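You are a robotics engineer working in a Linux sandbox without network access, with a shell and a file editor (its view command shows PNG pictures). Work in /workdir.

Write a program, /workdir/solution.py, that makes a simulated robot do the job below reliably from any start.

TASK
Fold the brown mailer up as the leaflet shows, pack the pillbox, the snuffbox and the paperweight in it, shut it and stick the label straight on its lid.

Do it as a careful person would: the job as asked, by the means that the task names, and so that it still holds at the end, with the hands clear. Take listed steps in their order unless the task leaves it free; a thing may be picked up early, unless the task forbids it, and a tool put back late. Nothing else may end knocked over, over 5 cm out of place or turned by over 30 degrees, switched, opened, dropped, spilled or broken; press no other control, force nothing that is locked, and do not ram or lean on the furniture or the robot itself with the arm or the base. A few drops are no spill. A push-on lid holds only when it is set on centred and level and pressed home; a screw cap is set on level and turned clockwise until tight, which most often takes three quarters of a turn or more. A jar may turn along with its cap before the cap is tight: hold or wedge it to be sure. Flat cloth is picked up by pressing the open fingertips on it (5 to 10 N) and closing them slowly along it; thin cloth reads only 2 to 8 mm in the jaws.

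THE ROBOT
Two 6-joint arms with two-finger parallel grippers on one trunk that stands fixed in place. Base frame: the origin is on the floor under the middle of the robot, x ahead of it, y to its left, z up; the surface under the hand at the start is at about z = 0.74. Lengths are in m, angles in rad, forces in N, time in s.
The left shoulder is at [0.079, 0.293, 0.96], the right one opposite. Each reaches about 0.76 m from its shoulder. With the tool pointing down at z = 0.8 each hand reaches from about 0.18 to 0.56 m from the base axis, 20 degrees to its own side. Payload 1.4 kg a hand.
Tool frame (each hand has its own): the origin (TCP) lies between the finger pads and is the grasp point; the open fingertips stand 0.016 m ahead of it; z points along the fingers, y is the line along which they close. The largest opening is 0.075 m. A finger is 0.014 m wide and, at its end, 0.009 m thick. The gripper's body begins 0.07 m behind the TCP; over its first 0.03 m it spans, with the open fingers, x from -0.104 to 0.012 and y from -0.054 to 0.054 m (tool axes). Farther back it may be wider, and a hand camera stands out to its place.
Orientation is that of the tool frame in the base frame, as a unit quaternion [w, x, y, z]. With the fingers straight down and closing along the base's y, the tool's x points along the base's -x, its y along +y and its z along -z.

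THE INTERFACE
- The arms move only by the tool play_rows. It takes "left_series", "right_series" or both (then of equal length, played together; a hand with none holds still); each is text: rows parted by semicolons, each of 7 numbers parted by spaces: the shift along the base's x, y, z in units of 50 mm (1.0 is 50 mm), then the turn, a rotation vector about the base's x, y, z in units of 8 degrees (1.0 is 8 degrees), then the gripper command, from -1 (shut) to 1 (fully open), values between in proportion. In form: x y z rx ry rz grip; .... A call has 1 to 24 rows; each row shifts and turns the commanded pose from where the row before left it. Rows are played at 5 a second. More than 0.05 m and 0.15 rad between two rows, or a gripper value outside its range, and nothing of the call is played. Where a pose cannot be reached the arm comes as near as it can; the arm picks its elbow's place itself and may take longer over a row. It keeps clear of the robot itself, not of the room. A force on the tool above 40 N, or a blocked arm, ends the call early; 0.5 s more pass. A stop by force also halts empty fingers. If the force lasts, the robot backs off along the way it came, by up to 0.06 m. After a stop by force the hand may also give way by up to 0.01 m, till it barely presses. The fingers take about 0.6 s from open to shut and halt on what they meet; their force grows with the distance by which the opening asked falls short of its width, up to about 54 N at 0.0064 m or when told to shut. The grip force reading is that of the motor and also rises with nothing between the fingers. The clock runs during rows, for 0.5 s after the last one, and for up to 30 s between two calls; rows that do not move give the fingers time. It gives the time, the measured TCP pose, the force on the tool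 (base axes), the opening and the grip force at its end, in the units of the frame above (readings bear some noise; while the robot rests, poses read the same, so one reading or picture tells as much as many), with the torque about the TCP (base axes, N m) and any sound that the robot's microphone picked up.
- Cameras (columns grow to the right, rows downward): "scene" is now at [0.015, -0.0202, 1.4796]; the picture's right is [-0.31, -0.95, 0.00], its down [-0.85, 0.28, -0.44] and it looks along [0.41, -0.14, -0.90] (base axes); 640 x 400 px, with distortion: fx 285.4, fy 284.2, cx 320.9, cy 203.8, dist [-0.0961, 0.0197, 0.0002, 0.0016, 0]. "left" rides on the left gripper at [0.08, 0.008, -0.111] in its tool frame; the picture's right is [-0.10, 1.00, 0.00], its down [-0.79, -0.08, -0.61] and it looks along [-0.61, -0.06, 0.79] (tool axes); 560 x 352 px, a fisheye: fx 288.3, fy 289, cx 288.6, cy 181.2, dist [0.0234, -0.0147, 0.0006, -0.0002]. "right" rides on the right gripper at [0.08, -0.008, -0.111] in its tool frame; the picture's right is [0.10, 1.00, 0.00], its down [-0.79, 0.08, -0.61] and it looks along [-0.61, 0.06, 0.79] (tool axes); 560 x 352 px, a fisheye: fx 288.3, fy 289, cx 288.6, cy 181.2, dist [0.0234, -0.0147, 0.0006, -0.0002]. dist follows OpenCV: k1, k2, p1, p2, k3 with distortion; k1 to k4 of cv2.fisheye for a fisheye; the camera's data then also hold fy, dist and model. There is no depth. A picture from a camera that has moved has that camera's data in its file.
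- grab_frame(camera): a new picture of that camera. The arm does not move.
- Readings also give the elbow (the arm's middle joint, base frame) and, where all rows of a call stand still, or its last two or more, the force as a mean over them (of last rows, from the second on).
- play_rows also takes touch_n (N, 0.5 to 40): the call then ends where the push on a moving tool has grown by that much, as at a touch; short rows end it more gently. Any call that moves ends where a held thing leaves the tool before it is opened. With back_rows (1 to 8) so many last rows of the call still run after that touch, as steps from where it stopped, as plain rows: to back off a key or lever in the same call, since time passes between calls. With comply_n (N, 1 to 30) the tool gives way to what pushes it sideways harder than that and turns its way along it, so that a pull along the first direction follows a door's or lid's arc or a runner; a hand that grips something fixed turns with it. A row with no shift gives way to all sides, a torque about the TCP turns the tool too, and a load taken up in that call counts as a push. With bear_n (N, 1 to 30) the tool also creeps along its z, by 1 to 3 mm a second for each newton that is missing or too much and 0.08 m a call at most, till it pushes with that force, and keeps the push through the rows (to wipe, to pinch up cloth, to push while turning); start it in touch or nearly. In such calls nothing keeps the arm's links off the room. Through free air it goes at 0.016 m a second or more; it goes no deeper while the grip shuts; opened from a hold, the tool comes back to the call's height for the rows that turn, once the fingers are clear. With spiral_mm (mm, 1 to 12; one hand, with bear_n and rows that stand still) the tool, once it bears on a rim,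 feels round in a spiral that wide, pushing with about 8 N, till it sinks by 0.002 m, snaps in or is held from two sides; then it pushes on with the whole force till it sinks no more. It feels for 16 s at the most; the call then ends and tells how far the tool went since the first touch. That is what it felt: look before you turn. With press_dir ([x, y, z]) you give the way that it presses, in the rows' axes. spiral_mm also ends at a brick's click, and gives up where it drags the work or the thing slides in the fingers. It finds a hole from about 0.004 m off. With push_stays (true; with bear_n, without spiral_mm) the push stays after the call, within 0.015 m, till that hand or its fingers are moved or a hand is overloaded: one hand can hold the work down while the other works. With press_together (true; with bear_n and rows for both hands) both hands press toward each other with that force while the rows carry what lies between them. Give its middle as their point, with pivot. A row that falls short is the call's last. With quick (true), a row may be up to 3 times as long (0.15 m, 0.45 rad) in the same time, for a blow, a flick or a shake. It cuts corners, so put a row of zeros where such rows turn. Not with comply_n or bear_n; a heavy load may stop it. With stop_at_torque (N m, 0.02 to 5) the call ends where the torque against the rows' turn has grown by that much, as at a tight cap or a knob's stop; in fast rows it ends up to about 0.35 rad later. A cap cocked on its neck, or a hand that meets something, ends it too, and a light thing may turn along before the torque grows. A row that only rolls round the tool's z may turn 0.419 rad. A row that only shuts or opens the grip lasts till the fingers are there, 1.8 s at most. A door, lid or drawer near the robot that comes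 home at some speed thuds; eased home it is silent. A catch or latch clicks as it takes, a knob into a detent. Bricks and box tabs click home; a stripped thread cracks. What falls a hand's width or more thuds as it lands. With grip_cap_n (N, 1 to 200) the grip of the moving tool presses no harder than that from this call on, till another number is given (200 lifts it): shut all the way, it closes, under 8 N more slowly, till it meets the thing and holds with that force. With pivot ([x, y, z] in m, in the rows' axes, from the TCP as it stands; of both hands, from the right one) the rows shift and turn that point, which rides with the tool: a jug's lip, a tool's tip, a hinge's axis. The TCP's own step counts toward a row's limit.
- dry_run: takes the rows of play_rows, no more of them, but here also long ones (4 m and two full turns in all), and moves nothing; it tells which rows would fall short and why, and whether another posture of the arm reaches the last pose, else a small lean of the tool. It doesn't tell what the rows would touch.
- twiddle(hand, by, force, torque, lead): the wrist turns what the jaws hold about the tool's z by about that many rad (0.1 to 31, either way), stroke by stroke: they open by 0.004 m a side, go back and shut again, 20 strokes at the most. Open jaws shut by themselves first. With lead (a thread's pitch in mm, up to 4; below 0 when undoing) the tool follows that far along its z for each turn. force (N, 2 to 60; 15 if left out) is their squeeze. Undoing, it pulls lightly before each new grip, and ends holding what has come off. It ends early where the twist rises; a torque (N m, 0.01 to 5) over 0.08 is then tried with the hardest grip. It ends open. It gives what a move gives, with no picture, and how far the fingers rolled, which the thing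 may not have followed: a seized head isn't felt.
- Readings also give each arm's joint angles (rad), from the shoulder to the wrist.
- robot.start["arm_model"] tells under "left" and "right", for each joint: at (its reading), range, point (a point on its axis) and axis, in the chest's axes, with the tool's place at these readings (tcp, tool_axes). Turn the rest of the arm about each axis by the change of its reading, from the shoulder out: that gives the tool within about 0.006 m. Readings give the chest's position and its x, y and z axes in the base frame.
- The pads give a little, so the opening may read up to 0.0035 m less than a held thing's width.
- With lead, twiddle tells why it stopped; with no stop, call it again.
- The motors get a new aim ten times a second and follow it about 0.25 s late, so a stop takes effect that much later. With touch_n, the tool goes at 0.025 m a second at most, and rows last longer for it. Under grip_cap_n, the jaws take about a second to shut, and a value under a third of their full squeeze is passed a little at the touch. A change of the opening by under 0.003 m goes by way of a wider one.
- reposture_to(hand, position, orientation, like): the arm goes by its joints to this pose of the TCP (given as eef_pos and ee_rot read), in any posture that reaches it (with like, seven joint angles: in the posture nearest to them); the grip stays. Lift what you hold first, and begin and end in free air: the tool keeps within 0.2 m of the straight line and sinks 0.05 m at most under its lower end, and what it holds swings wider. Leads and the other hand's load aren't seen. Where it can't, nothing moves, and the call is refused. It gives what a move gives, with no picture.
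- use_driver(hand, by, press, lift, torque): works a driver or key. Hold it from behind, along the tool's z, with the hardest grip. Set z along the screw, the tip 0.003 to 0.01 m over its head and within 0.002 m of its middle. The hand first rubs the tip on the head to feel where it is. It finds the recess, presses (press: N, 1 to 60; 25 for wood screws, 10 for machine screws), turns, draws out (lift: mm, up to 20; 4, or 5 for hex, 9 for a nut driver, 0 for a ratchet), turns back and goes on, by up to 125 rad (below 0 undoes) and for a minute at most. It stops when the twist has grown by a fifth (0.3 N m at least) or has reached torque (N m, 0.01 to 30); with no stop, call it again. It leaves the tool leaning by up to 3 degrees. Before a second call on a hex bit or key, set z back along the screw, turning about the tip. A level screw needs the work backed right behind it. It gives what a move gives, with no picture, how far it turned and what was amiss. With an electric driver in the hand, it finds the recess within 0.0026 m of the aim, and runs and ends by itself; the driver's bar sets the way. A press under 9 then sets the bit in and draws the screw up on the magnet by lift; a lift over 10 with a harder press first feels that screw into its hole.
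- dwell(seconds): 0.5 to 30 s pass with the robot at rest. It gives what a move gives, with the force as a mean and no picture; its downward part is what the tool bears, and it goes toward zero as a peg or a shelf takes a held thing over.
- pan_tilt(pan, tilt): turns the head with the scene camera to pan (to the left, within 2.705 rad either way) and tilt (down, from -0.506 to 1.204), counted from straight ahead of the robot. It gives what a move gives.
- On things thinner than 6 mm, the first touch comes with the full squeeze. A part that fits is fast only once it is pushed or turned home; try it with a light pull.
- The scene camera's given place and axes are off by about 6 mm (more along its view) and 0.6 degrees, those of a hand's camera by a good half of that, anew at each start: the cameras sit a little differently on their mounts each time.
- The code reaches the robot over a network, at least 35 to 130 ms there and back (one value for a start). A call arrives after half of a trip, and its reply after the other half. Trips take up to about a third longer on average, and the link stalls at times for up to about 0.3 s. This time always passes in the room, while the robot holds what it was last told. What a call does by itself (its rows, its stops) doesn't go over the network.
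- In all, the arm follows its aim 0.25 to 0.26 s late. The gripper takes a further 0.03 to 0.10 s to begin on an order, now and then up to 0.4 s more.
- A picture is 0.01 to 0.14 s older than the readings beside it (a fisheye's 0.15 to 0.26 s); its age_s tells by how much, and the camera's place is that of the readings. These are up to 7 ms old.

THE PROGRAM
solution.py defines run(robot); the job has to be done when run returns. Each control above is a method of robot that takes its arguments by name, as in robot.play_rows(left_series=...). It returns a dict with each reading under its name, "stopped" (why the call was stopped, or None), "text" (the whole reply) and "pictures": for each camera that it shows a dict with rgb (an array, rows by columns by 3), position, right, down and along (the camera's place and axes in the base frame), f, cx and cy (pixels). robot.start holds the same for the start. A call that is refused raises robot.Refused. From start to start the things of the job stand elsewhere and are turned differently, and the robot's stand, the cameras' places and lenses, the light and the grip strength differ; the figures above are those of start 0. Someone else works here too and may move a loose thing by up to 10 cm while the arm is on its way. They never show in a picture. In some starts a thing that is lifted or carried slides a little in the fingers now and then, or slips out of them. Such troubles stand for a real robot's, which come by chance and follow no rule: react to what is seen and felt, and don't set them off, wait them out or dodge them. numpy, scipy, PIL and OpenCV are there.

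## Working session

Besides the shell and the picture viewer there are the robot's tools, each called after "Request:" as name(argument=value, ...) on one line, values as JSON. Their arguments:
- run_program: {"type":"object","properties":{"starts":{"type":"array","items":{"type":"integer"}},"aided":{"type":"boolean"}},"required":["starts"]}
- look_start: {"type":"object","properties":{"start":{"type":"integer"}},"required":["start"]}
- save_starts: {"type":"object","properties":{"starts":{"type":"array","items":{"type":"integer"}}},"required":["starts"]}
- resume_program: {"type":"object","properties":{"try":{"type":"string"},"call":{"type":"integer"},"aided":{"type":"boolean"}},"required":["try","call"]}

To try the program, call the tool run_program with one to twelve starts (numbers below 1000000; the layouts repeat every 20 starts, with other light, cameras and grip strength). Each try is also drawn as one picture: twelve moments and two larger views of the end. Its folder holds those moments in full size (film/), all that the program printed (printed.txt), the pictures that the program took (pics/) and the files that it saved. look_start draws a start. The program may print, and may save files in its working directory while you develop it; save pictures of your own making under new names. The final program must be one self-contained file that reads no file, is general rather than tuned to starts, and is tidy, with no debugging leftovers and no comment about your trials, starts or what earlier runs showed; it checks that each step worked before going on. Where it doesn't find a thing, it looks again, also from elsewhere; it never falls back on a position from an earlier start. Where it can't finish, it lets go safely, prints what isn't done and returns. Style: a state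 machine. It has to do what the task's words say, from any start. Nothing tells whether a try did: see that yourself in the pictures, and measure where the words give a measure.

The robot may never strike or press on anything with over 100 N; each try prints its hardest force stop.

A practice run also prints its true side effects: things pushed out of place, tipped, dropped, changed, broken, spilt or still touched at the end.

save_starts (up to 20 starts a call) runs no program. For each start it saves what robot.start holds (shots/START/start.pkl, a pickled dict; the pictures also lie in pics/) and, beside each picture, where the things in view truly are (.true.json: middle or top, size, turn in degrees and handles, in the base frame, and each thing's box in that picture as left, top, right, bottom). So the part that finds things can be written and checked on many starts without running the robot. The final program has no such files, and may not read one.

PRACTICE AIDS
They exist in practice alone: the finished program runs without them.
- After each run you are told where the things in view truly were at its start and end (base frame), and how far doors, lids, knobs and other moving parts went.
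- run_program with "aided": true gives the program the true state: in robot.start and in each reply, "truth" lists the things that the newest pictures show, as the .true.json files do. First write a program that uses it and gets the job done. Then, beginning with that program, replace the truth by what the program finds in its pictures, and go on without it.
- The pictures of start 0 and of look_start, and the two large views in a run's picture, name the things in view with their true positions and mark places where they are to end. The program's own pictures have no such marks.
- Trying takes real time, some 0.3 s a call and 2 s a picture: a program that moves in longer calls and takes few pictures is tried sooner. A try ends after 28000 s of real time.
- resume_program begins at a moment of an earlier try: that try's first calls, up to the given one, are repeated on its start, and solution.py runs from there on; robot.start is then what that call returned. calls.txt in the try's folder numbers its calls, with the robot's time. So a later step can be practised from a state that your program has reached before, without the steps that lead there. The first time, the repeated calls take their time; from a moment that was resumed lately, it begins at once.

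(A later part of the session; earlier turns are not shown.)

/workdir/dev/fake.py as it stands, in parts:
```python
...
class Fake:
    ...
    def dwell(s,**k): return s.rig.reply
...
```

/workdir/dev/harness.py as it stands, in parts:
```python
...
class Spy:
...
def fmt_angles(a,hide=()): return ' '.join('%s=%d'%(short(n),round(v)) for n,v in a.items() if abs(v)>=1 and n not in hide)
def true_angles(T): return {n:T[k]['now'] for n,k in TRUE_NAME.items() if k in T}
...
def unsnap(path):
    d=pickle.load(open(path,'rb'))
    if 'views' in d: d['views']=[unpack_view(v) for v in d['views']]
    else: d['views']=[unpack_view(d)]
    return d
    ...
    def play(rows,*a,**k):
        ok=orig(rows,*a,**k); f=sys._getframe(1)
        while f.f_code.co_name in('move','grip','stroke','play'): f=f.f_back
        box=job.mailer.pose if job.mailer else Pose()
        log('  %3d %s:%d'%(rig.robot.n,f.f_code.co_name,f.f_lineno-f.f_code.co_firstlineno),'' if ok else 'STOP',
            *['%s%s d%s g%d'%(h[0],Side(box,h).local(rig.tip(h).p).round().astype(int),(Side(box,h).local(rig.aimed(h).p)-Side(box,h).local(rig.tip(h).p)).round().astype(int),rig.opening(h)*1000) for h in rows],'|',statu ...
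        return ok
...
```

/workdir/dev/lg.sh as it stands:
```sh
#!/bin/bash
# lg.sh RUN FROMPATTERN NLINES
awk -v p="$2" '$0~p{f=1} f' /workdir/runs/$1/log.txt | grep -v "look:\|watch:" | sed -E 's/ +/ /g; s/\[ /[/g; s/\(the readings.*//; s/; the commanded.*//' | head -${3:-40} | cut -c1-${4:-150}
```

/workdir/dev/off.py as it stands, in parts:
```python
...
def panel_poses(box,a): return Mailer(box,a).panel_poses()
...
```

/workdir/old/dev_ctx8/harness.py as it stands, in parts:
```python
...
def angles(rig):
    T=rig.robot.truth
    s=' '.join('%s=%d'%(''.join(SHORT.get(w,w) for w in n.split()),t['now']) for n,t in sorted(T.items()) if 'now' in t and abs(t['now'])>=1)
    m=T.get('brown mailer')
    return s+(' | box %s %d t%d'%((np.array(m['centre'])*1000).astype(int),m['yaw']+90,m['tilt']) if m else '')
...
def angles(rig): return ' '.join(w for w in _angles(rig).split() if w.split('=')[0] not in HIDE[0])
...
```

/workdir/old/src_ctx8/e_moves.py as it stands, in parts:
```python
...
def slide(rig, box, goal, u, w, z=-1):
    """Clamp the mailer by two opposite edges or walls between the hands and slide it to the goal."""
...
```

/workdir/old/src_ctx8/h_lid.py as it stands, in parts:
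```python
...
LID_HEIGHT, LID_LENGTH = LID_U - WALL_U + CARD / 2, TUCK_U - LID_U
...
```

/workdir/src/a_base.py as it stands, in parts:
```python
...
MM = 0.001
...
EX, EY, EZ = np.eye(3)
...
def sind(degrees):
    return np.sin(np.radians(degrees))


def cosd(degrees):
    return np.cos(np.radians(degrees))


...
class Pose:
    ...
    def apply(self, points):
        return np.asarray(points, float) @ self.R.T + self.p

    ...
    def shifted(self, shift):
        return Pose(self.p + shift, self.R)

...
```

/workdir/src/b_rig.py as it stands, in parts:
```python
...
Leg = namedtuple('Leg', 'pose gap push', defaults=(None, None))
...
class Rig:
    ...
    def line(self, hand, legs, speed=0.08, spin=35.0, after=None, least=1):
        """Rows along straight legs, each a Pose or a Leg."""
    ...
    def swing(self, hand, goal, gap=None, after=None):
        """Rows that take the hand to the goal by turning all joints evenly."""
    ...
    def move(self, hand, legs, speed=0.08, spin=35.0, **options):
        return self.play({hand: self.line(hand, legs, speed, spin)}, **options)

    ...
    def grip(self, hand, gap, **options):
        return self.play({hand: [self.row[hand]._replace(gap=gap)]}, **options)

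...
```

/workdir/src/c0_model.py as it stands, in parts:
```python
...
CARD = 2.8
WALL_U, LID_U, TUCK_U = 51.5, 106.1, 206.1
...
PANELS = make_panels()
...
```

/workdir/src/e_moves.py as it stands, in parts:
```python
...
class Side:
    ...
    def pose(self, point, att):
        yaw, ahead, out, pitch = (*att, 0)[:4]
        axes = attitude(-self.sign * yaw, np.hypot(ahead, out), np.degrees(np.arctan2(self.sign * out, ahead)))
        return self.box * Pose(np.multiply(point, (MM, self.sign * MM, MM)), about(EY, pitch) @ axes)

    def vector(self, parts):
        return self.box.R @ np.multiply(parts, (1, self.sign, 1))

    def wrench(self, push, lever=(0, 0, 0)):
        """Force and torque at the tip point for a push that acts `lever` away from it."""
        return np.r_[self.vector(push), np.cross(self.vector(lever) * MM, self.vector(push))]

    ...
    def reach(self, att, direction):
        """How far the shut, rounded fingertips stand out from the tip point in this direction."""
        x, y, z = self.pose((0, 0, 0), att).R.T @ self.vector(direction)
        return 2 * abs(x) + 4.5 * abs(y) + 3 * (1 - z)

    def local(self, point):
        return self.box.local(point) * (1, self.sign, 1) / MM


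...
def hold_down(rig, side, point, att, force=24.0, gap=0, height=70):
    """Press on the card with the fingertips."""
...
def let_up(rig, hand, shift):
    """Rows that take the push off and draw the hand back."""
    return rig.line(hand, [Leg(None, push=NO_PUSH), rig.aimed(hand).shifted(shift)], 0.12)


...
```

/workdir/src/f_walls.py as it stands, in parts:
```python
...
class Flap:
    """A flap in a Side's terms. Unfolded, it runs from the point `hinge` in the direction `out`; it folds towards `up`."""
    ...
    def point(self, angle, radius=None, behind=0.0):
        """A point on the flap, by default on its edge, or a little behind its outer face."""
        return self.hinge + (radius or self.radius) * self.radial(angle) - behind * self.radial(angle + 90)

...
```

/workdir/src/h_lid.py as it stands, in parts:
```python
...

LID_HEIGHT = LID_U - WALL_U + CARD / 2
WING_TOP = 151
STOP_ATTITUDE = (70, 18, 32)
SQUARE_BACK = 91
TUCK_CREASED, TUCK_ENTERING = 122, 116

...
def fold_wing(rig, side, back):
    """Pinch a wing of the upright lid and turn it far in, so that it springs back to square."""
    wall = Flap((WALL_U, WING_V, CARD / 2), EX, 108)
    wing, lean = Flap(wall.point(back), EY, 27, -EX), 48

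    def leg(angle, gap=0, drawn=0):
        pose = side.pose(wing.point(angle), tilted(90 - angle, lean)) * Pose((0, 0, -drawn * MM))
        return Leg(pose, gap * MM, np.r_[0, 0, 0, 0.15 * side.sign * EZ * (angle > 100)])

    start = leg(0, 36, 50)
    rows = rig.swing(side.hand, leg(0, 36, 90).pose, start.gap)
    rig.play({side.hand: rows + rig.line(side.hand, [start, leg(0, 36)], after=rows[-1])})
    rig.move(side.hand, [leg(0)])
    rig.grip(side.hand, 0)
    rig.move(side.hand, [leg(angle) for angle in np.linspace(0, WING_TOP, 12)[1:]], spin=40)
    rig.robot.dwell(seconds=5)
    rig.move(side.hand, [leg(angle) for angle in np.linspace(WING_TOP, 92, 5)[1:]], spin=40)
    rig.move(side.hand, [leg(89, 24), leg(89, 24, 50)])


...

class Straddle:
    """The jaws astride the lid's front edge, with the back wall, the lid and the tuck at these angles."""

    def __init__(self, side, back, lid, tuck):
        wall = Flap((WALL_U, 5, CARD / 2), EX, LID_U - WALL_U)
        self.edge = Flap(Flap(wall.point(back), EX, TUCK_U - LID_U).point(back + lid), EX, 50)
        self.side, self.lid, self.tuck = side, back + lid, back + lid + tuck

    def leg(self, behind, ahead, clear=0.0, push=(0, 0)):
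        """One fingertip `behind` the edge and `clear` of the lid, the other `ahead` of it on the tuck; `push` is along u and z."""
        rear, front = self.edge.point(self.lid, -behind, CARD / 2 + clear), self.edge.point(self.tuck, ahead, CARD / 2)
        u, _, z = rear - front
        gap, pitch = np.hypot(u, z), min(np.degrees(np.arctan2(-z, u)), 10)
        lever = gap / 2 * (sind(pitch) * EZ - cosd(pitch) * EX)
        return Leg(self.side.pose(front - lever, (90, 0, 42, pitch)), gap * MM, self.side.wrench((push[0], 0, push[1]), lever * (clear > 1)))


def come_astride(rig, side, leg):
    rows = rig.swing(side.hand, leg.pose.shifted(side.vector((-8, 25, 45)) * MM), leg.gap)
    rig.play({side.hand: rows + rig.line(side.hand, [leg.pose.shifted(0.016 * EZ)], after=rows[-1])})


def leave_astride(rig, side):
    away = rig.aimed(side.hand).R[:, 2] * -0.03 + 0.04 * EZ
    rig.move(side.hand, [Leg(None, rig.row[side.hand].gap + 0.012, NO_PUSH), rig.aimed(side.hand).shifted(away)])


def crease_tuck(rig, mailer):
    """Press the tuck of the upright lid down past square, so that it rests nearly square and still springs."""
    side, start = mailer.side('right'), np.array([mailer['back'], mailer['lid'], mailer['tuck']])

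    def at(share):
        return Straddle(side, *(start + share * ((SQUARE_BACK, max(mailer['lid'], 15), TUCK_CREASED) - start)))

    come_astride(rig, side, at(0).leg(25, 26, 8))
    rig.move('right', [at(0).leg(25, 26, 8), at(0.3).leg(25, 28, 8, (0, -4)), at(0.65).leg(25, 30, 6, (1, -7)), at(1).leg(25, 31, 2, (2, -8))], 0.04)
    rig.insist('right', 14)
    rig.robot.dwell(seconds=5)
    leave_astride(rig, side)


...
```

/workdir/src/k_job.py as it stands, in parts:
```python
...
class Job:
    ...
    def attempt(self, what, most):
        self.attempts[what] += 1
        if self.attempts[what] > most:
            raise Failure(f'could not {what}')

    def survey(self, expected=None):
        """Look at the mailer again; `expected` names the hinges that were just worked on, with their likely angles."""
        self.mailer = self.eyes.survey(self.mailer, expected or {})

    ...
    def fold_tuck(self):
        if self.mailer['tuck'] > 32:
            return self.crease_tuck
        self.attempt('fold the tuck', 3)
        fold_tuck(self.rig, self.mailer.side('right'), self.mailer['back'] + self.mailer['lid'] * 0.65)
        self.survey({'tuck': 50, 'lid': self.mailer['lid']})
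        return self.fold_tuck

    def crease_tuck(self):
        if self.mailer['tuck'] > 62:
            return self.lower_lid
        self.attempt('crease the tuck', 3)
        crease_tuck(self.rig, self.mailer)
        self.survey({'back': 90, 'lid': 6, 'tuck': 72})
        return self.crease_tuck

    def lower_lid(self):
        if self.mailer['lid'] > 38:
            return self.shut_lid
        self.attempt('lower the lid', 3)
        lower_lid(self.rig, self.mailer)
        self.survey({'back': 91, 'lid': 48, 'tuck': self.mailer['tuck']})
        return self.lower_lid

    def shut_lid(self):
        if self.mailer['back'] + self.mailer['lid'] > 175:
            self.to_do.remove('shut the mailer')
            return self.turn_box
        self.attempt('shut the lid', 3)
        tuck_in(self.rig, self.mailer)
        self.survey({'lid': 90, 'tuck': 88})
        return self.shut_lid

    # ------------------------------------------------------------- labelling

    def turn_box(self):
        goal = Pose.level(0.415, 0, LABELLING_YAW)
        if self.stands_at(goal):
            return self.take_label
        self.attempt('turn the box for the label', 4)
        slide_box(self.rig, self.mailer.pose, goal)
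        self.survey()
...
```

```bash
cd /workdir && cp src/h_lid.py dev/h_lid_088.py && python3 - <<'EOF'
import re
s=open('src/h_lid.py').read()
i=s.index('class Straddle:')
new='''class Straddle:
    """The jaws astride the lid's front edge, with the back wall, the lid and the tuck at these angles."""

    def __init__(self, side, back, lid, tuck):
        self.hinge = Flap((WALL_U, 5, CARD / 2), EX, LID_U - WALL_U).point(back)
        self.edge = Flap(Flap(self.hinge, EX, LID_LENGTH).point(back + lid), EX, 50)
        self.side, self.lid, self.tuck = side, back + lid, back + lid + tuck

    def leg(self, behind, ahead, clear=0.0, push=(0, 0)):
        """One fingertip `behind` the edge and `clear` of the lid, the other `ahead` of it on the tuck; `push` is along u and z."""
        rear, front = self.edge.point(self.lid, -behind, CARD / 2 + clear), self.edge.point(self.tuck, ahead, CARD / 2)
        u, _, z = rear - front
        gap, pitch = np.hypot(u, z), min(np.degrees(np.arctan2(-z, u)), 10)
        lever = gap / 2 * (sind(pitch) * EZ - cosd(pitch) * EX)
        return Leg(self.side.pose(front - lever, (90, 0, 42, pitch)), gap * MM, self.side.wrench((push[0], 0, push[1]), lever * (clear > 1)))


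def feel_lid(rig, side):
    """From where the fingertips astride the lid's edge are: the angles of lid and tuck, and each tip's distance from the edge."""
    def bearing(point, hinge):
        u, _, z = point - hinge
        return np.degrees(np.arctan2(z, u) + CARD / 2 / np.hypot(u, z)) % 360, np.hypot(u, z)

    tip, hinge = rig.tip(side.hand), Straddle(side, SQUARE_BACK, 0, 0).hinge
    front, rear = sorted((side.local(tip.apply(way * rig.opening(side.hand) / 2 * EY)) for way in (-1, 1)), key=lambda point: point[0])
    lid, radius = bearing(rear, hinge)
    tuck, ahead = bearing(front, Flap(hinge, EX, LID_LENGTH).point(lid))
    return lid - SQUARE_BACK, tuck - lid, LID_LENGTH - radius, ahead


def wedge_tuck(rig, mailer):
    """Press the tuck down till it and the lid are wedged between the jaws, and tell how they stand then."""
    side, start = mailer.side('right'), np.array([mailer['back'], mailer['lid'], mailer['tuck']])
    goal = np.array([SQUARE_BACK, mailer['lid'] + np.interp(mailer['lid'], (15, 40), (6, -3)), TUCK_WEDGED - 5])
    slope, most = goal[1] + np.interp(goal[1], (20, 45), (12, 32)), np.interp(goal[1], (20, 45), (7.5, 9.5))

    def leg(share, ahead, clear, force):
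        push = force * most * np.array([sind(slope), -cosd(slope)])
        return Straddle(side, *(start + share * (goal - start))).leg(27, ahead, clear, push)

    first = leg(-0.15 * (mailer['lid'] > 25), 26, 8, 0)
    rows = rig.swing('right', first.pose.shifted(side.vector((-8, 25, 45)) * MM), first.gap)
    rig.play({'right': rows + rig.line('right', [first.pose.shifted(0.016 * EZ)], after=rows[-1])})
    rig.move('right', [first, leg(0.3, 28, 8, 0.55), leg(0.65, 30, 6, 0.9), leg(1, 31, 2, 1)], 0.04)
    for _ in range(2):
        _, tuck, behind, ahead = feel_lid(rig, side)
        if tuck < TUCK_WEDGED - 3:
            narrower = np.radians(TUCK_WEDGED - tuck) * min(behind, ahead) * 0.85
            rig.grip('right', rig.row['right'].gap - np.clip(narrower, 3.2, 7) * MM)
    return feel_lid(rig, side)


def close_lid(rig, mailer):
    """Carry the lid down with the tuck wedged against it, so that wings and tuck go in. The left hand stops a box that might slide."""
    side, behind = mailer.side('right'), mailer.side('left')
    if mailer['lid'] > 25:
        stop = np.array([WALL_U + CARD / 2 + behind.reach(STOP_ATTITUDE, -EX) + 1, -5, behind.reach(STOP_ATTITUDE, -EZ)])
        hold_down(rig, behind, stop, STOP_ATTITUDE, np.array([-2, 0, -14]))
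    start, tuck, *tips = wedge_tuck(rig, mailer)

    def leg(lid, more=0.0):
        push = np.array([np.interp(lid, (20, 45, 68), (-2, -1.2, 0)), -5]) + more * np.array([-0.45, -0.89])
        return Straddle(side, SQUARE_BACK, lid, tuck).leg(*tips, 0, push)._replace(gap=None)

    if start < 40:
        rig.move('right', [leg(lid) for lid in np.linspace(start + 6, 46, 4)], 0.05)
        for more in (3, 6, 9, 12):
            if feel_lid(rig, side)[0] < 39:
                rig.move('right', [leg(46, more)])
    rig.move('right', [leg(lid) for lid in (max(start, 56), 63, 69)], 0.05)
    for more in (2, 4):
        if feel_lid(rig, side)[0] < 65:
            rig.move('right', [leg(69, more)])
    rig.move('right', [Straddle(side, SQUARE_BACK, lid, tuck).leg(24, ahead, 0, (0, -down)) for lid, tuck, ahead, down in PRESS_HOME], 0.05)
    rig.robot.dwell(seconds=10)
    rows = {'right': let_up(rig, 'right', 0.06 * EZ)}
    if mailer['lid'] > 25:
        rows['left'] = let_up(rig, 'left', behind.vector((0, 40, 75)) * MM)
    rig.play(rows)


def press_lid(rig, mailer):
    """Press home a lid whose tuck is inside the box."""
    side, att = mailer.side('right'), (20, -10, 15)
    lid = Flap(Straddle(side, SQUARE_BACK, 0, 0).hinge, EX, LID_LENGTH - 12)
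    legs = [side.leg(lid.point(SQUARE_BACK + angle, behind=4), att, -down * EZ) for angle, down in ((mailer['lid'] - 10, 0), (mailer['lid'], 3), (90, 10))]
    rows = rig.swing('right', legs[0].pose.shifted(0.04 * EZ), 0)
    rig.play({'right': rows + rig.line('right', legs, 0.05, after=rows[-1])})
    rig.robot.dwell(seconds=20)
    rig.play({'right': let_up(rig, 'right', 0.06 * EZ)})
'''
s=s[:i]+new
s=s.replace("TUCK_CREASED, TUCK_ENTERING = 122, 116","TUCK_WEDGED = 129\nPRESS_HOME = [(75, 58, 24, 5), (83, 18, 22, 6), (90, -10, 20, 10)]")
s=s.replace("LID_HEIGHT = LID_U - WALL_U + CARD / 2","LID_LENGTH, LID_HEIGHT = TUCK_U - LID_U, LID_U - WALL_U + CARD / 2")
s=s.replace("""    rig.robot.dwell(seconds=5)
    rig.move(side.hand, [leg(angle) for angle in np.linspace(WING_TOP, 92, 5)[1:]], spin=40)""","""    rig.robot.dwell(seconds=12)
    rig.move(side.hand, [leg(angle) for angle in np.linspace(WING_TOP, 92, 5)[1:]], spin=40)""")
open('src/h_lid.py','w').write(s)
k=open('src/k_job.py').read()
a=k.index('    def crease_tuck(self):'); b=k.index('    # ------------------------------------------------------------- labelling')
k=k[:a]+'''    def shut_lid(self):
        opening = 180 - self.mailer['back'] - self.mailer['lid']
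        if opening < 4.5:
            self.to_do.remove('shut the mailer')
            return self.turn_box
        self.attempt('shut the lid', 5)
        if opening < 22 and tuck_is_in(self.mailer):
            press_lid(self.rig, self.mailer)
        else:
            close_lid(self.rig, self.mailer)
        self.survey({'back': 91, 'lid': 90, 'tuck': 88})
        return self.shut_lid

'''+k[b:]
k=k.replace("return self.crease_tuck","return self.shut_lid")
open('src/k_job.py','w').write(k)
s=open('src/h_lid.py').read()
s=s.replace('def press_lid(rig, mailer):','''def tuck_is_in(mailer):
    """Whether the tuck hangs behind the front wall."""
    u, _, z = mailer.pose.local(mailer.panel_poses()['tuck'].apply(PANELS['tuck'].outline[0])) / MM
    return u > -WALL_U - 3 and z < LID_HEIGHT


def press_lid(rig, mailer):''')
open('src/h_lid.py','w').write(s)
EOF
dev/lg.sh 088_start28 "== fold_ears" 60 230 | tail -32; echo; dev/lg.sh 088_start25 "blank" 30; echo; dev/lg.sh 088_start34 "blank" 200 200 | grep -E "^==|FAIL|MOVED brown|blank"
```

```text
== fold_sides from call 244 t=490 real=890: F=87 B=89 lid=1 LFe=89 LBe=88 RFe=85 RBe=88 Rw=2 Rt=15 | (419.0 43.8 1.8)
 257 hold_down:6 l[-5 42 0] d[4 -3 3] g0 | F=87 B=88 lid=1 LFe=89 LBe=88 RFe=85 RBe=88 Rw=2 Rt=15 | (418.9 43.8 2.1)
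 258 raise_side:4 r[5 243 44] d[-2 -1 -3] g0 | F=87 B=88 lid=1 LFe=89 LBe=88 RFe=85 RBe=88 Rw=2 Rt=15 | (418.7 43.8 2.0)
 259 raise_side:5 r[5 220 11] d[-2 0 -4] g0 l[-5 42 1] d[4 -3 2] g0 | F=87 B=88 lid=1 LFe=89 LBe=88 RFe=85 RBe=88 Rw=2 Rt=15 | (418.7 44.0 2.0)
 260 raise_side:9 r[5 83 107] d[1 1 -1] g0 l[-5 42 1] d[4 -3 2] g0 | F=87 B=88 lid=1 LFe=89 LBe=88 RFe=89 RBe=88 Rw=2 Ro=84 Rt=29 Ri=7 | (418.8 44.0 2.1)
 262 raise_side:11 r[6 194 69] d[-1 1 -1] g0 l[-4 43 1] d[3 -4 2] g0 | F=87 B=88 lid=1 LFe=89 LBe=88 RFe=89 RBe=88 Rw=1 Ro=44 Rt=16 Ri=1 | (418.8 43.9 2.1)
 263 leave_floor:2 l[-23 191 148] d[3 -1 2] g0 | F=87 B=88 lid=1 LFe=89 LBe=88 RFe=85 RBe=88 Rw=1 Ro=44 Rt=16 Ri=1 | (419.1 43.7 1.9)
== fold_sides from call 256 t=516 real=929: F=87 B=88 lid=1 LFe=88 LBe=88 RFe=85 RBe=88 Rw=1 Ro=44 Rt=16 Ri=1 | (412.0 55.1 0.0)
 269 hold_down:6 l[-5 44 0] d[4 -5 3] g0 | F=87 B=88 lid=1 LFe=88 LBe=88 RFe=85 RBe=88 Rw=1 Ro=44 Rt=16 Ri=1 | (412.2 55.0 -0.3)
 270 roll_side:5 r[3 189 42] d[1 -1 1] g0 | F=87 B=88 lid=1 LFe=88 LBe=88 RFe=85 RBe=88 Rw=1 Ro=44 Rt=16 Ri=1 | (412.3 55.1 -0.2)
 271 roll_side:6 r[7 83 40] d[-2 -1 -1] g33 l[-5 42 1] d[4 -3 2] g0 | F=86 B=88 lid=1 LFe=88 LBe=88 RFe=90 RBe=90 Rw=1 Ro=90 Rt=99 Ri=25 | (412.2 55.2 -0.1)
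 273 roll_side:8 r[8 89 36] d[-3 1 -8] g17 l[-5 42 1] d[4 -3 2] g0 | F=86 B=88 lid=1 LFe=88 LBe=88 RFe=90 RBe=90 Rw=1 Ro=90 Rt=99 Ri=59 | (412.2 55.1 -0.1)
 274 lock_side:7 r[10 93 36] d[-7 3 -10] g14 | F=86 B=88 lid=1 LFe=88 LBe=88 RFe=90 RBe=90 Rw=1 Ro=90 Rt=86 Ri=77 | (412.6 55.2 -0.3)
 275 lock_side:8 r[10 93 36] d[-7 3 -10] g14 | F=86 B=88 lid=1 LFe=88 LBe=88 RFe=90 RBe=90 Rw=1 Ro=90 Rt=85 Ri=78 | (412.6 55.2 -0.3)
 [call 276] stopped in row 7 (left hand): the force on the tool passed its limit at 40 N 
 278 leave_floor:2 STOP l[3 37 9] d[1 0 0] g0 | F=86 B=88 lid=1 LFe=88 LBe=88 RFe=90 RBe=90 Rw=1 Ro=90 Rt=71 Ri=109 | (415.2 61.1 -0.1) t1
 279 lock_side:12 r[9 96 36] d[-6 0 -10] g8 | F=86 B=88 lid=1 LFe=88 LBe=88 RFe=90 RBe=90 Rw=1 Ro=90 Rt=75 Ri=106 | (414.3 58.3 -0.2)
 [call 280] None ['heard: click']
 280 lock_side:12 r[9 96 36] d[-6 0 -10] g9 | F=86 B=88 lid=1 LFe=88 LBe=88 RFe=90 RBe=90 Rw=1 Ro=90 Rt=80 Ri=100 | (415.2 59.2 -0.8)
 281 lock_side:15 r[9 96 36] d[-6 -1 -10] g11 | F=86 B=88 lid=1 LFe=88 LBe=88 RFe=90 RBe=90 Rw=1 Ro=90 Rt=80 Ri=100 | (415.2 59.2 -0.8)
 282 lock_side:16 r[11 92 36] d[-8 3 -10] g8 | F=86 B=88 lid=1 LFe=88 LBe=88 RFe=90 RBe=90 Rw=1 Ro=90 Rt=80 Ri=100 | (415.3 59.2 -0.8)
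 283 lock_side:17 r[3 98 28] d[0 -2 -2] g16 | F=86 B=88 lid=1 LFe=88 LBe=88 RFe=89 RBe=89 Rw=1 Ro=90 Rt=81 Ri=98 | (414.7 56.2 -1.0)
 284 lock_side:18 r[0 99 28] d[3 -3 2] g21 | F=86 B=88 lid=1 LFe=88 LBe=88 RFe=89 RBe=89 Rw=1 Ro=90 Rt=81 Ri=98 | (414.7 55.9 -1.0)
 285 lock_side:19 r[-23 97 101] d[1 -2 -1] g21 | F=86 B=88 lid=1 LFe=88 LBe=88 RFe=89 RBe=89 Rw=1 Ro=90 Rt=81 Ri=98 | (414.7 55.9 -1.0)
 MOVED brown mailer 232 mm [0.36, 0.175, 0.933] -33.0 33 call 286
== fold_sides from call 268 t=553 real=1002: F=81 B=82 LFe=88 LBe=88 RFe=89 RBe=89 Rw=1 Ro=90 Rt=81 Ri=100 | (366.7 180.1 60.2) t33
 MOVED brown mailer 124 mm [0.33, 0.23, 0.825] -15.0 74 call 291
 [call 291] None ['heard: thud']
 292 hold_down:6 r[-6 37 2] d[5 2 1] g0 | F=82 B=82 LFe=88 LBe=88 Lo=1 RFe=90 RBe=90 Rw=1 Ro=90 Rt=79 Ri=100 | (338.0 248.5 87.1) t74
 [call 293] None ["left hand out of reach, approached as far as the arm can: row 11 (row 11: the arm would meet the robot's body; short by 0.019 m and 0.122 rad)"]
 293 crease_side:4 STOP l[4 137 146] d[-12 66 -43] g0 | F=91 B=82 LFe=103 LBe=88 Lo=10 Lt=6 Li=3 RFe=90 RBe=90 Rw=1 Ro=90 Rt=79 Ri=100 | (340.3 253.5 85.5) t74
 MOVED brown mailer 57 mm [0.372, 0.211, 0.79] -18.0 72 call 294

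blank (257.1 -150.9 -25.0) seen (256.1 -154.9 -25.2)
== find_blank from call 0 t=3 real=9: | (257.1 -150.9 -25.0)
 5 calibrate_hand:10 l[27 105 99] d[-1 3 -2] g75 | | (257.1 -151.1 -24.9)
 8 calibrate_hand:10 l[14 49 82] d[2 1 0] g75 | | (257.0 -151.1 -24.9)
 11 calibrate_hand:10 l[34 88 85] d[0 -1 1] g75 | | (257.0 -151.1 -24.9)
 14 calibrate_hand:10 l[29 56 99] d[0 0 2] g75 | | (257.0 -151.1 -24.9)
 17 park:1 l[-248 491 231] d[0 1 -1] g75 r[88 235 230] d[1 -2 0] g74 | | (257.1 -150.9 -25.0)
blank (257.1 -150.9 -25.0) seen (257.1 -151.0 -25.0)
== calibrate from call 4 t=30 real=67: | (257.1 -150.9 -25.0)
 21 calibrate_hand:10 l[26 105 99] d[0 2 -2] g75 | | (257.1 -151.1 -24.9)
 24 calibrate_hand:10 l[14 50 83] d[2 0 -1] g75 | | (257.0 -151.1 -24.9)
 27 calibrate_hand:10 l[34 88 84] d[0 -1 2] g75 | | (257.0 -151.1 -24.9)
 30 calibrate_hand:10 l[29 56 101] d[0 0 1] g75 | | (257.0 -151.1 -24.9)
 33 park:1 l[-250 493 232] d[2 -1 -2] g75 r[88 236 230] d[2 -3 0] g74 | | (257.1 -150.9 -25.0)
blank (257.1 -150.9 -25.0) seen (257.1 -151.0 -24.9)
== calibrate from call 20 t=56 real=119: | (257.1 -150.9 -25.0)
 37 calibrate_hand:10 l[25 106 96] d[2 1 1] g75 | | (257.1 -151.1 -24.9)
 40 calibrate_hand:10 l[14 49 83] d[2 1 -1] g75 | | (257.0 -151.1 -24.9)
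 43 calibrate_hand:10 l[34 87 85] d[0 0 1] g75 | | (257.0 -151.1 -24.9)
 46 calibrate_hand:10 l[29 56 101] d[0 1 1] g75 | | (257.0 -151.1 -24.9)
 49 park:1 l[-250 491 230] d[2 1 0] g75 r[88 236 230] d[2 -3 0] g74 | | (257.1 -150.9 -25.0)
blank (257.1 -150.9 -25.0) seen (257.1 -151.0 -24.9)
== calibrate from call 36 t=82 real=170: | (257.1 -150.9 -25.0)
FAILURE calibrate could not calibrate the left hand
spent {'play_rows': (28, 84), 'pan_tilt': (4, 7), 'grab_frame': (20, 57)}

blank (207.9 90.0 0.0) seen (209.1 86.0 -0.6)
== find_blank from call 0 t=5 real=12: | (207.9 90.0 0.0)
blank (207.9 90.0 0.0) seen (208.0 90.0 0.0)
== calibrate from call 4 t=43 real=104: | (207.9 90.0 0.0)
blank (207.9 90.0 0.0) seen (207.9 90.0 0.0)
== calibrate from call 32 t=82 real=188: | (207.9 90.0 0.0)
== find_label from call 60 t=85 real=194: | (207.9 90.0 0.0)
== clear_table from call 64 t=106 real=229: | (207.9 90.0 0.0)
== clear_table from call 79 t=114 real=247: | (207.9 90.0 0.0)
 89 drag_blank:16 l[113 79 71] d[2 1 2] g0 r[115 78 75] d[0 2 -2] g0 | | (207.9 90.0 0.0)
 MOVED brown mailer 98 mm [0.303, 0.117, 0.742] -88.0 0 call 90
 91 drag_blank:17 l[228 116 65] d[1 0 -2] g0 r[230 43 64] d[0 1 -1] g0 | | (302.9 116.5 1.8)
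== centre_blank from call 88 t=128 real=274: | (303.0 116.6 1.8)
== lift_back_wall from call 96 t=162 real=330: B=27 Rw=1 | (303.0 116.0 1.6)
== raise_back_wall from call 111 t=199 real=391: B=149 lid=2 LBe=-20 RBe=-20 Rw=1 | (303.3 116.0 1.7)
 124 drag_blank:16 l[-22 188 73] d[0 0 0] g0 r[-22 192 73] d[0 -4 0] g0 | B=149 lid=2 LBe=-20 RBe=-20 Rw=1 | (303.3 116.0 1.7)
 MOVED brown mailer 105 mm [0.408, 0.122, 0.742] -91.0 0 call 125
 126 drag_blank:17 l[116 190 64] d[1 -1 -1] g0 r[102 185 61] d[1 2 2] g0 | B=149 lid=2 LBe=-20 RBe=-20 Rw=1 | (408.2 122.0 -0.7)
 MOVED brown mailer 35 mm [0.38, 0.144, 0.741] -101.0 0 call 127
== make_room from call 123 t=212 real=418: F=1 B=149 LBe=-20 Lw=-1 RBe=-19 Rw=-36 | (380.1 144.1 -11.1)
 132 drag_blank:16 l[-23 189 76] d[1 -1 -3] g0 r[-24 190 68] d[2 -2 5] g0 | F=1 B=149 LBe=-20 Lw=-1 RBe=-19 Rw=-36 | (380.0 144.2 -11.1)
 MOVED brown mailer 29 mm [0.403, 0.125, 0.742] -92.0 0 call 133
 134 drag_blank:17 l[-23 157 63] d[1 -1 0] g0 r[65 210 62] d[1 0 0] g0 | F=1 B=149 LBe=-20 Lw=-1 RBe=-19 Rw=-36 | (403.3 125.3 -2.4)
== make_room from call 131 t=224 real=442: F=1 B=149 LBe=-20 Lw=-1 RBe=-19 Rw=-36 | (403.3 125.2 -2.4)
== lift_front_wall from call 139 t=261 real=497: F=41 B=75 LBe=-15 Lw=-1 RBe=-15 Rw=-36 | (421.1 127.0 -2.5)
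 MOVED brown mailer 22 mm [0.443, 0.131, 0.742] -86.0 0 call 161
== raise_front_wall from call 157 t=296 real=555: F=84 B=76 LFe=-1 LBe=-15 RFe=-1 RBe=-15 Rw=-36 | (443.1 130.6 4.3)
== fold_ears from call 170 t=342 real=643: F=82 B=80 LBe=-15 RFe=83 RBe=84 Rw=-36 | (442.1 130.7 4.1)
== fold_ears from call 187 t=389 real=728: F=78 B=74 LFe=88 LBe=84 RFe=83 RBe=84 Rw=-35 | (442.0 130.7 4.0)
== fold_sides from call 204 t=415 real=771: F=85 B=74 LFe=88 LBe=84 RFe=83 RBe=84 Rw=-36 | (442.3 130.7 4.2)
== fold_sides from call 218 t=438 real=819: F=85 B=74 LFe=88 LBe=84 RFe=82 RBe=84 Rw=-36 Rt=19 Ri=3 | (444.0 142.2 3.7)
== fold_sides from call 230 t=464 real=867: F=83 B=74 LFe=88 LBe=84 RFe=83 RBe=84 Rw=-36 Ro=45 Rt=19 Ri=3 | (438.0 153.0 0.7)
== fold_sides from call 242 t=504 real=939: F=82 B=79 LFe=88 LBe=84 RFe=83 RBe=84 Rw=-36 Ro=52 Rt=32 Ri=72 | (444.0 151.9 -5.3)
 MOVED brown mailer 34 mm [0.46, 0.182, 0.742] -95.0 0 call 275
 MOVED brown mailer 25 mm [0.48, 0.241, 0.741] -105.0 0 call 283
== fold_sides from call 267 t=538 real=1007: F=82 B=88 LFe=87 LBe=84 RFe=78 RBe=85 Rw=-36 Ro=38 Rt=18 Ri=71 | (480.3 241.2 -15.1)
FAILURE fold_sides the left hand cannot reach [0.5 0.3 0.8]
```

```bash
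cd /workdir && cat dev/lg.sh; for r in runs/088_start* runs/086_start*; do grep -A1 "force on the tool\|blocked" $r/log.txt | grep -v "^--" | cut -c1-150 | sed "s|^|${r#runs/} |" | sed 's/the force on the tool passed its limit at//; s/stopped in//' ; done | head -70
```

```text
#!/bin/bash
# lg.sh RUN FROMPATTERN NLINES
awk -v p="$2" '$0~p{f=1} f' /workdir/runs/$1/log.txt | grep -v "look:\|watch:" | sed -E 's/ +/ /g; s/\[ /[/g; s/\(the readings.*//; s/; the commanded.*//' | head -${3:-40} | cut -c1-${4:-150}
088_start22    [call 495]  row 3 (left hand):  40 N (the readings are from after the stop); the commanded pose 
088_start22   497 tuck_in:13 STOP r[-13   2  97] d[1 1 0] g33 | F=91 B=88 lid=46 tuck=137 Lw=87 Rw=87 | (371.7 -36.9 3.2)
088_start24    [call 553]  row 20 (left hand):  40 N (the readings are from after the stop); the commanded pose
088_start24   555 press_label:8 STOP l[  4 -22  57] d[0 0 0] g4 | F=89 B=91 lid=91 tuck=88 Lw=89 Rw=89 | (420.0 -0.0 29.4)
088_start26    [call 483]  row 7 (left hand):  40 N (the readings are from after the stop); the commanded pose 
088_start26   485 tuck_in:10 STOP r[-46  -3  53] d[1 1 0] g33 | F=90 B=90 lid=86 tuck=94 Lw=89 Rw=89 | (363.8 -14.8 -2.3)
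088_start26    [call 532]  row 24 (left hand):  40 N (the readings are from after the stop); the commanded pose
088_start26   534 press_label:8 STOP l[ -6 -21  57] d[0 0 0] g3 | F=89 B=91 lid=91 tuck=88 Lw=89 Rw=89 | (416.7 -2.8 30.9)
088_start28    [call 276]  row 7 (left hand):  40 N (the readings are from after the stop); the commanded pose 
088_start28   278 leave_floor:2 STOP l[ 3 37  9] d[1 0 0] g0 | F=86 B=88 lid=1 LFe=88 LBe=88 RFe=90 RBe=90 Rw=1 Ro=90 Rt=71 Ri=109 | (415.2 61.1 -0.1) t1
088_start33    [call 256]  row 10 (left hand):  40 N (the readings are from after the stop); the commanded pose
088_start33   258 crease_side:10 STOP r[ 16 189  57] d[0 0 0] g0 l[ 6 41  8] d[0 0 0] g0 | F=84 B=89 lid=5 tuck=-2 LFe=86 LBe=89 RFe=77 RBe=84 | (412.2 95.2 3.4)
088_start37    [call 519]  row 19 (left hand):  40 N (the readings are from after the stop); the commanded pose
088_start37   521 press_label:8 STOP l[  3 -23  58] d[0 0 0] g4 | F=89 B=91 lid=91 tuck=88 Lw=89 Rw=89 | (416.0 -0.3 29.7)
088_start52    [call 540]  row 24 (left hand):  40 N (the readings are from after the stop); the commanded pose
088_start52   542 press_label:8 STOP l[ 20 -22  58] d[0 0 0] g4 | F=89 B=91 lid=91 tuck=88 Lw=89 Rw=89 | (414.2 0.7 30.0)
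086_start31    [call 473]  row 1 (right hand): the arm was blocked; the commanded pose is now the measured one ['stopped in row 1 (right hand): the arm 
086_start31   475 shut_lid:13 STOP r[  7  -5 118] d[-1  1 -2] g31 | F=90 B=91 lid=30 tuck=45 Lw=83 Rw=84 | (390.0 11.7 0.8)
086_start31    [call 476]  row 6 (right hand): the arm was blocked; the commanded pose is now the measured one ['stopped in row 6 (right hand): the arm 
086_start31   478 shut_lid:13 STOP r[-19  -2  84] d[-1  1 -2] g30 | F=87 B=91 lid=62 tuck=-2 Lw=88 Rw=88 | (397.0 11.2 2.4)
086_start35    [call 112]  row 4 (left hand):  40 N (the readings are from after the stop); the commanded pose 
086_start35   114 drag_blank:17 STOP l[-33 245   3] d[0 1 0] g0 r[-28 -82   4] d[0 0 0] g0 | Lt=1 | (309.0 -21.4 1.8)
086_start35    [call 454]  row 1 (right hand): the arm was blocked (hand on something outside); the commanded pose is now the measured one ['stopped in 
086_start35   456 shut_lid:13 STOP r[-12   3  84] d[0 0 0] g30 | F=88 B=91 lid=32 tuck=148 Lw=86 Rw=84 | (363.9 6.7 -3.9)
086_start35    [call 457]  row 4 (right hand): the arm was blocked; the commanded pose is now the measured one ['stopped in row 4 (right hand): the arm 
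086_start35   459 shut_lid:13 STOP r[-12   2  86] d[-1  0 -1] g30 | F=88 B=91 lid=31 tuck=151 Lw=85 Rw=84 | (360.9 8.3 -5.0)
```

```bash
cd /workdir && dev/lg.sh 088_start52 "== turn_box" 16 170; dev/lg.sh 088_start27 "== fold_sides" 300 150 | grep -A40 "pick" | grep -v "^ MOVED \(pillb\|snuff\)" | sed -n 1,60p | cut -c1-130
```

```text
== turn_box from call 507 t=915 real=1650: F=90 B=91 lid=92 tuck=88 LFe=89 LBe=89 Lw=89 Lo=90 Lt=81 Li=98 RFe=89 RBe=90 Rw=89 Ro=90 Rt=84 Ri=95 | (414.4 1.0 30.2)
 516 park:1 l[50 432 231] d[0 0 -1] g74 r[-353 258 230] d[1 1 0] g74 | F=90 B=91 lid=92 tuck=88 Lw=89 Rw=89 | (414.3 1.0 30.2)
 517 look_at_label:1 r[-266 134 120] d[-1 1 0] g74 | F=90 B=91 lid=92 tuck=88 Lw=89 Rw=89 | (414.4 1.0 30.2)
 MOVED brown mailer 32 mm [0.414, 0.001, 0.741] -60.0 0 call 519
 [call 520] None ["right hand out of reach, approached as far as the arm can: row 21 (row 21: the arm would meet the robot's body; short by 0.005 m and 0.0 rad)"]
 520 take_label:4 STOP r[-278 112 98] d[0 1 -5] g39 | F=90 B=91 lid=92 tuck=88 Lw=89 Rw=89 | (414.3 1.0 30.2)
 521 take_label:5 r[-279 108 90] d[0 1 -6] g0 | F=90 B=91 lid=92 tuck=88 Lw=89 Rw=89 | (414.3 1.0 30.2)
 522 take_label:6 r[-279 108 90] d[0 1 -6] g0 | F=90 B=91 lid=92 tuck=88 Lw=89 Rw=89 | (414.3 1.0 30.2)
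 523 take_label:7 r[-273 122 171] d[0 1 -6] g0 | F=90 B=91 lid=92 tuck=88 Lw=89 Rw=89 | (414.3 1.0 30.2)
== take_label from call 515 t=937 real=1672: F=90 B=91 lid=92 tuck=88 LFe=89 LBe=89 Lw=89 Lo=90 Lt=81 Li=98 RFe=89 RBe=90 Rw=89 Ro=90 Rt=84 Ri=95 | (414.3 1.0 30.2)
 524 stick_label:2 r[-28 25 131] d[1 1 -4] g0 | F=90 B=91 lid=92 tuck=88 Lw=89 Rw=89 | (414.3 1.0 30.2)
 525 lay_label:1 l[-5 174 223] d[0 1 -3] g74 | F=90 B=91 lid=92 tuck=88 Lw=89 Rw=89 | (414.3 1.0 30.2)
 530 lay_label:7 r[-26 23 71] d[2 3 -5] g0 | F=90 B=91 lid=92 tuck=88 Lw=89 Rw=89 | (414.4 1.1 30.1)
 531 hold_down:6 l[32 -24 60] d[-1 -2 -2] g0 | F=90 B=91 lid=92 tuck=88 Lw=89 Rw=89 | (414.4 1.1 30.1)
 532 lay_label:9 l[12 -25 58] d[-1 -1 0] g0 | F=90 B=91 lid=92 tuck=88 Lw=89 Rw=89 | (414.3 0.7 30.0)
 533 lay_label:10 r[-26 25 72] d[3 1 -3] g7 | F=90 B=91 lid=92 tuck=88 Lw=89 Rw=89 | (414.3 0.7 30.0)
 361 pick:4 l[85 396 5] d[1 -3 1] g65 | F=87 B=88 lid=5 tuck=-1 Rw=1 | (418.8 24.9 4.7)
 362 pick:5 l[86 395 6] d[0 -2 1] g38 | F=87 B=88 lid=5 tuck=-1 Rw=1 | (418.8 24.9 4.7)
 363 pick:6 l[83 396 38] d[3 -3 4] g38 | F=87 B=88 lid=5 tuck=-1 Rw=1 | (418.8 24.9 4.7)
 364 carry:2 l[3 -40 75] d[4 -3 3] g38 | F=87 B=88 lid=5 tuck=-1 Rw=1 | (418.7 24.9 4.5)
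 365 carry:4 l[9 -41 8] d[3 -2 1] g38 | F=87 B=88 lid=5 tuck=-1 Rw=1 | (418.7 24.9 4.5)
 366 carry:5 l[10 -42 8] d[1 -1 1] g46 | F=87 B=88 lid=5 tuck=-1 Rw=1 | (419.0 21.9 5.0)
 367 carry:6 l[5 -43 74] d[2 0 3] g46 | F=87 B=88 lid=4 tuck=-1 Rw=1 | (420.0 22.1 4.7)
 368 pack:6 l[-17 173 105] d[0 -4 3] g46 | F=87 B=88 lid=4 tuck=-1 Rw=1 | (420.0 22.2 4.6)
== pack_things from call 353 t=692 real=1246: F=87 B=88 lid=4 tuck=-1 LFe=89 LBe=89 Lo=90 Lt=83 Li=96 RFe=89 RBe=89 Rw=1 Ro=90 Rt=
 374 find_things:1 r[-215 404 229] d[1 2 1] g74 l[-52 256 199] d[1 -3 1] g74 | F=87 B=88 lid=4 tuck=-1 Rw=1 | (420.0 22.2 4.7)
 378 look_closely:1 l[115 332 62] d[1 -2 1] g74 | F=87 B=88 lid=4 tuck=-1 Rw=1 | (420.0 22.2 4.7)
 381 pick:4 l[148 308 5] d[1 0 1] g64 | F=87 B=88 lid=4 tuck=-1 Rw=1 | (420.0 22.2 4.7)
 382 pick:5 l[147 307 5] d[2 0 1] g36 | F=87 B=88 lid=4 tuck=-1 Rw=1 | (420.0 22.2 4.7)
 MOVED paperweight 29 mm [0.536, 0.34, 0.781] -32.0 1 call 383
 383 pick:6 l[143 308 35] d[6 -1 7] g36 | F=87 B=88 lid=4 tuck=-1 Rw=1 | (420.0 22.2 4.7)
 MOVED paperweight 244 mm [0.395, 0.143, 0.751] -5.0 0 call 384
 [call 384] stopped in row 16 (left hand): the held thing left the tool
 386 carry:2 STOP l[6 44 77] d[0 0 0] g0 | F=87 B=88 lid=4 tuck=-1 Rw=1 | (420.0 22.2 4.6)
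 387 pack:6 l[-14 169 108] d[-2 1 0] g0 | F=87 B=88 lid=4 tuck=-1 Rw=1 | (420.0 22.2 4.6)
== pack_things from call 373 t=715 real=1277: F=87 B=88 lid=4 tuck=-1 LFe=89 LBe=89 Lo=90 Lt=83 Li=96 RFe=89 RBe=89 Rw=1 Ro=90 Rt=
 393 find_things:1 r[-213 407 231] d[0 -1 -1] g74 l[-51 255 199] d[0 -2 0] g75 | F=87 B=88 lid=4 tuck=-1 Rw=1 | (420.0 22.2 4.7)
 397 look_closely:1 l[-50 134 65] d[0 1 -2] g75 | F=87 B=88 lid=4 tuck=-1 Rw=1 | (420.0 22.2 4.6)
 MOVED brown mailer 71 mm [0.478, -0.019, 0.741] -94.0 0 call 400
 400 pick:4 l[30 92 52] d[-42 29 -46] g64 | F=87 B=88 lid=4 tuck=-1 Rw=1 | (478.2 -19.3 -4.0)
 401 pick:5 l[3 105 16] d[-15 16 -10] g0 | F=87 B=88 lid=5 tuck=-1 Rw=1 | (474.3 -14.6 -8.5)
 MOVED paperweight 34 mm [0.399, 0.177, 0.751] 1.0 0 call 402
 402 pick:8 l[2 111 16] d[-13 10 -10] g63 | F=87 B=88 lid=5 tuck=-1 Rw=1 | (474.3 -14.6 -8.5)
 403 pick:9 l[-13 121 40] d[1 0 1] g63 | F=87 B=88 lid=5 tuck=-1 Rw=1 | (474.3 -14.6 -8.5)
== pack_things from call 392 t=732 real=1300: F=87 B=88 lid=5 tuck=-1 LFe=89 LBe=89 Lo=90 Lt=83 Li=96 RFe=89 RBe=89 Rw=1 Ro=90 Rt=
 409 drag_box:5 r[-53 10 29] d[0 0 1] g40 | F=87 B=88 lid=5 tuck=-1 Rw=1 | (474.4 -14.6 -8.5)
 410 drag_box:6 r[-53 10 30] d[0 0 0] g2 | F=89 B=88 lid=5 tuck=-1 Rw=1 | (473.4 -14.3 -8.4)
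 MOVED brown mailer 72 mm [0.413, 0.026, 0.742] -90.0 0 call 411
 411 drag_box:8 r[-117 -14 30] d[-2 2 0] g2 | F=89 B=88 lid=5 tuck=-1 Rw=1 | (413.0 25.6 -0.0)
 412 drag_box:9 r[-113 30 105] d[1 0 0] g20 | F=89 B=88 lid=5 tuck=-1 Rw=1 | (413.0 25.7 0.0)
== pack_things from call 408 t=746 real=1317: F=89 B=88 lid=5 tuck=-1 LFe=89 LBe=89 Lo=90 Lt=83 Li=96 RFe=89 RBe=89 Rw=1 Ro=90 Rt=
 418 find_things:1 r[-175 426 230] d[2 0 0] g74 l[-64 244 198] d[0 0 2] g74 | F=89 B=88 lid=5 tuck=-1 Rw=1 | (413.0 25.7 -0.0)
 422 look_closely:1 l[-57 167 64] d[-1 -1 -1] g74 | F=89 B=88 lid=5 tuck=-1 Rw=1 | (413.0 25.7 -0.0)
 425 pick:4 l[-19 157 6] d[0 0 1] g63 | F=89 B=88 lid=5 tuck=-1 Rw=1 | (413.0 25.7 -0.0)
 426 pick:5 l[-20 158 5] d[0 -1 1] g36 | F=89 B=88 lid=5 tuck=-1 Rw=1 | (413.0 25.7 -0.0)
 MOVED paperweight 32 mm [0.385, 0.184, 0.784] 1.0 1 call 427
 427 pick:6 l[-24 158 37] d[5 -2 5] g36 | F=89 B=88 lid=5 tuck=-1 Rw=1 | (413.0 25.7 -0.0)
 MOVED paperweight 122 mm [0.411, 0.07, 0.819] 16.0 1 call 428
 428 carry:2 l[1 44 73] d[6 -1 5] g36 | F=89 B=88 lid=5 tuck=-1 Rw=1 | (413.0 25.7 -0.0)
 MOVED paperweight 65 mm [0.416, 0.067, 0.754] 16.0 0 call 429
 429 carry:4 l[8 43 8] d[4 0 1] g36 | F=89 B=88 lid=5 tuck=-1 Rw=1 | (413.0 25.7 0.0)
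 430 carry:5 l[9 43 8] d[2 0 1] g44 | F=89 B=88 lid=4 tuck=-1 Rw=1 | (412.7 26.4 -0.3)
 431 carry:6 l[5 43 76] d[2 0 2] g44 | F=89 B=88 lid=4 tuck=-1 Rw=1 | (412.7 26.4 -0.3)
 432 pack:6 l[-16 170 107] d[0 0 2] g44 | F=89 B=88 lid=4 tuck=-1 Rw=1 | (412.7 26.4 -0.3)
== pack_things from call 417 t=770 real=1350: F=89 B=88 lid=4 tuck=-1 LFe=89 LBe=89 Lo=90 Lt=83 Li=96 RFe=89 RBe=89 Rw=1 Ro=90 Rt=
 438 find_things:1 r[-173 427 230] d[2 0 0] g74 l[-65 245 199] d[0 -1 0] g74 | F=89 B=88 lid=4 tuck=-1 Rw=1 | (412.7 26.4 -0.3)
 442 look_closely:1 l[-12 335 67] d[-2 0 0] g74 | F=89 B=88 lid=4 tuck=-1 Rw=1 | (412.8 26.3 -0.2)
 445 pick:4 l[19 325 5] d[0 2 0] g60 | F=89 B=88 lid=4 tuck=-1 Rw=1 | (412.8 26.3 -0.2)
 446 pick:5 l[20 325 5] d[0 2 1] g32 | F=89 B=88 lid=4 tuck=-1 Rw=1 | (412.8 26.3 -0.2)
 447 pick:6 l[18 327 40] d[1 0 1] g32 | F=89 B=88 lid=4 tuck=-1 Rw=1 | (412.8 26.3 -0.2)
 448 carry:2 l[-16 0 75] d[3 0 2] g32 | F=89 B=88 lid=4 tuck=-1 Rw=1 | (412.7 26.4 -0.3)
 449 carry:4 l[-4 -7 20] d[-5 7 -12] g32 | F=89 B=88 lid=4 tuck=-1 Rw=1 | (412.7 26.4 -0.3)
 450 carry:5 l[-8 -3 10] d[-1 3 -1] g39 | F=89 B=88 lid=4 tuck=-1 Rw=1 | (412.7 26.4 -0.3)
 451 carry:6 l[-14 -1 76] d[1 1 2] g39 | F=89 B=88 lid=4 tuck=-1 Rw=1 | (412.7 26.4 -0.3)
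 452 pack:6 l[-18 171 107] d[1 -1 1] g39 | F=89 B=88 lid=4 tuck=-1 Rw=1 | (412.7 26.4 -0.3)
== pack_things from call 437 t=796 real=1386: F=89 B=88 lid=4 tuck=-1 LFe=89 LBe=89 Lo=90 Lt=83 Li=96 RFe=89 RBe=89 Rw=1 Ro=90 Rt=
```

```bash
cd /workdir && cat dev/off.py && ls runs/088_start24/snap* | xargs -n1 basename | tr '\n' ' ' && cat > /tmp/m.py <<'EOF'
import sys,glob
sys.path.insert(0,'/workdir/dev')
import subprocess
exec(''.join(open(f).read() for f in sorted(glob.glob('/workdir/src/*.py')))+open('/workdir/dev/harness.py').read())
from PIL import Image
fs=sorted(glob.glob('/workdir/runs/088_start24/snap*survey.pkl'))
rows=[]
for i in (2,7,12):
    d=unsnap(fs[i]); V=d['views']
    rows.append(np.hstack([V[0].rgb[24:376,60:580],V[1].rgb,V[2].rgb]))
    print(fs[i][-20:],fmt_angles(true_angles(d['truth'])))
Image.fromarray(np.vstack(rows)).save('/workdir/v/a.png')
EOF
python3 /tmp/m.py
```

```text
# offline: load src + harness, and a start
import glob,pickle,sys
exec(''.join(open(p).read() for p in sorted(glob.glob('/workdir/src/*.py'))+['/workdir/dev/harness.py']))
CFG['log']='/tmp/log.txt'
def panel_poses(box,a): return Mailer(box,a).panel_poses()
def start(n): return pickle.load(open('/workdir/shots/%d/start.pkl'%n,'rb'))
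import json
def things(n):
    d=json.load(open('/workdir/shots/%d/pics/000_scene.true.json'%n))
    if not isinstance(d,list): d=[v for v in d.values() if isinstance(v,list) and v and isinstance(v[0],dict)][0]
    return {t['name']:t for t in d}
snap_0004_blank.pkl snap_0032_blank.pkl snap_0060_blank.pkl snap_0064_feeder.pkl snap_0068_things.pkl snap_0071_close.pkl snap_0083_things.pkl snap_0086_close.pkl snap_0098_things.pkl snap_0101_close.pkl snap_0113_things.pkl snap_0118_survey.pkl snap_0126_survey.pkl snap_0133_survey.pkl snap_0148_survey.pkl snap_0160_survey.pkl snap_0168_survey.pkl snap_0186_survey.pkl snap_0199_survey.pkl snap_0216_survey.pkl snap_0233_survey.pkl snap_0247_survey.pkl snap_0259_survey.pkl snap_0271_survey.pkl snap_0296_survey.pkl snap_0308_survey.pkl snap_0320_survey.pkl snap_0342_survey.pkl snap_0346_things.pkl snap_0349_close.pkl snap_0362_survey.pkl snap_0366_things.pkl snap_0369_close.pkl snap_0382_survey.pkl snap_0386_things.pkl snap_0389_close.pkl snap_0402_survey.pkl snap_0406_things.pkl snap_0415_survey.pkl snap_0429_survey.pkl snap_0443_survey.pkl snap_0456_survey.pkl snap_0460_astride.pkl snap_0472_survey.pkl snap_0476_astride.pkl snap_0490_survey.pkl snap_0495_astride.pkl snap_0520_survey.pkl snap_0528_survey.pkl snap_0532_label.pkl snap_0543_held.pkl snap_0560_survey.pkl snap_0567_survey.pkl snap_0133_survey.pkl 
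snap_0199_survey.pkl F=87 B=77 tuck=1 LFe=-10 LBe=-20 RFe=-10 RBe=-21 Rw=1
snap_0271_survey.pkl F=87 B=90 lid=2 LFe=83 LBe=89 RFe=90 RBe=89 Rw=1 Ro=44 Rt=19 Ri=1
```

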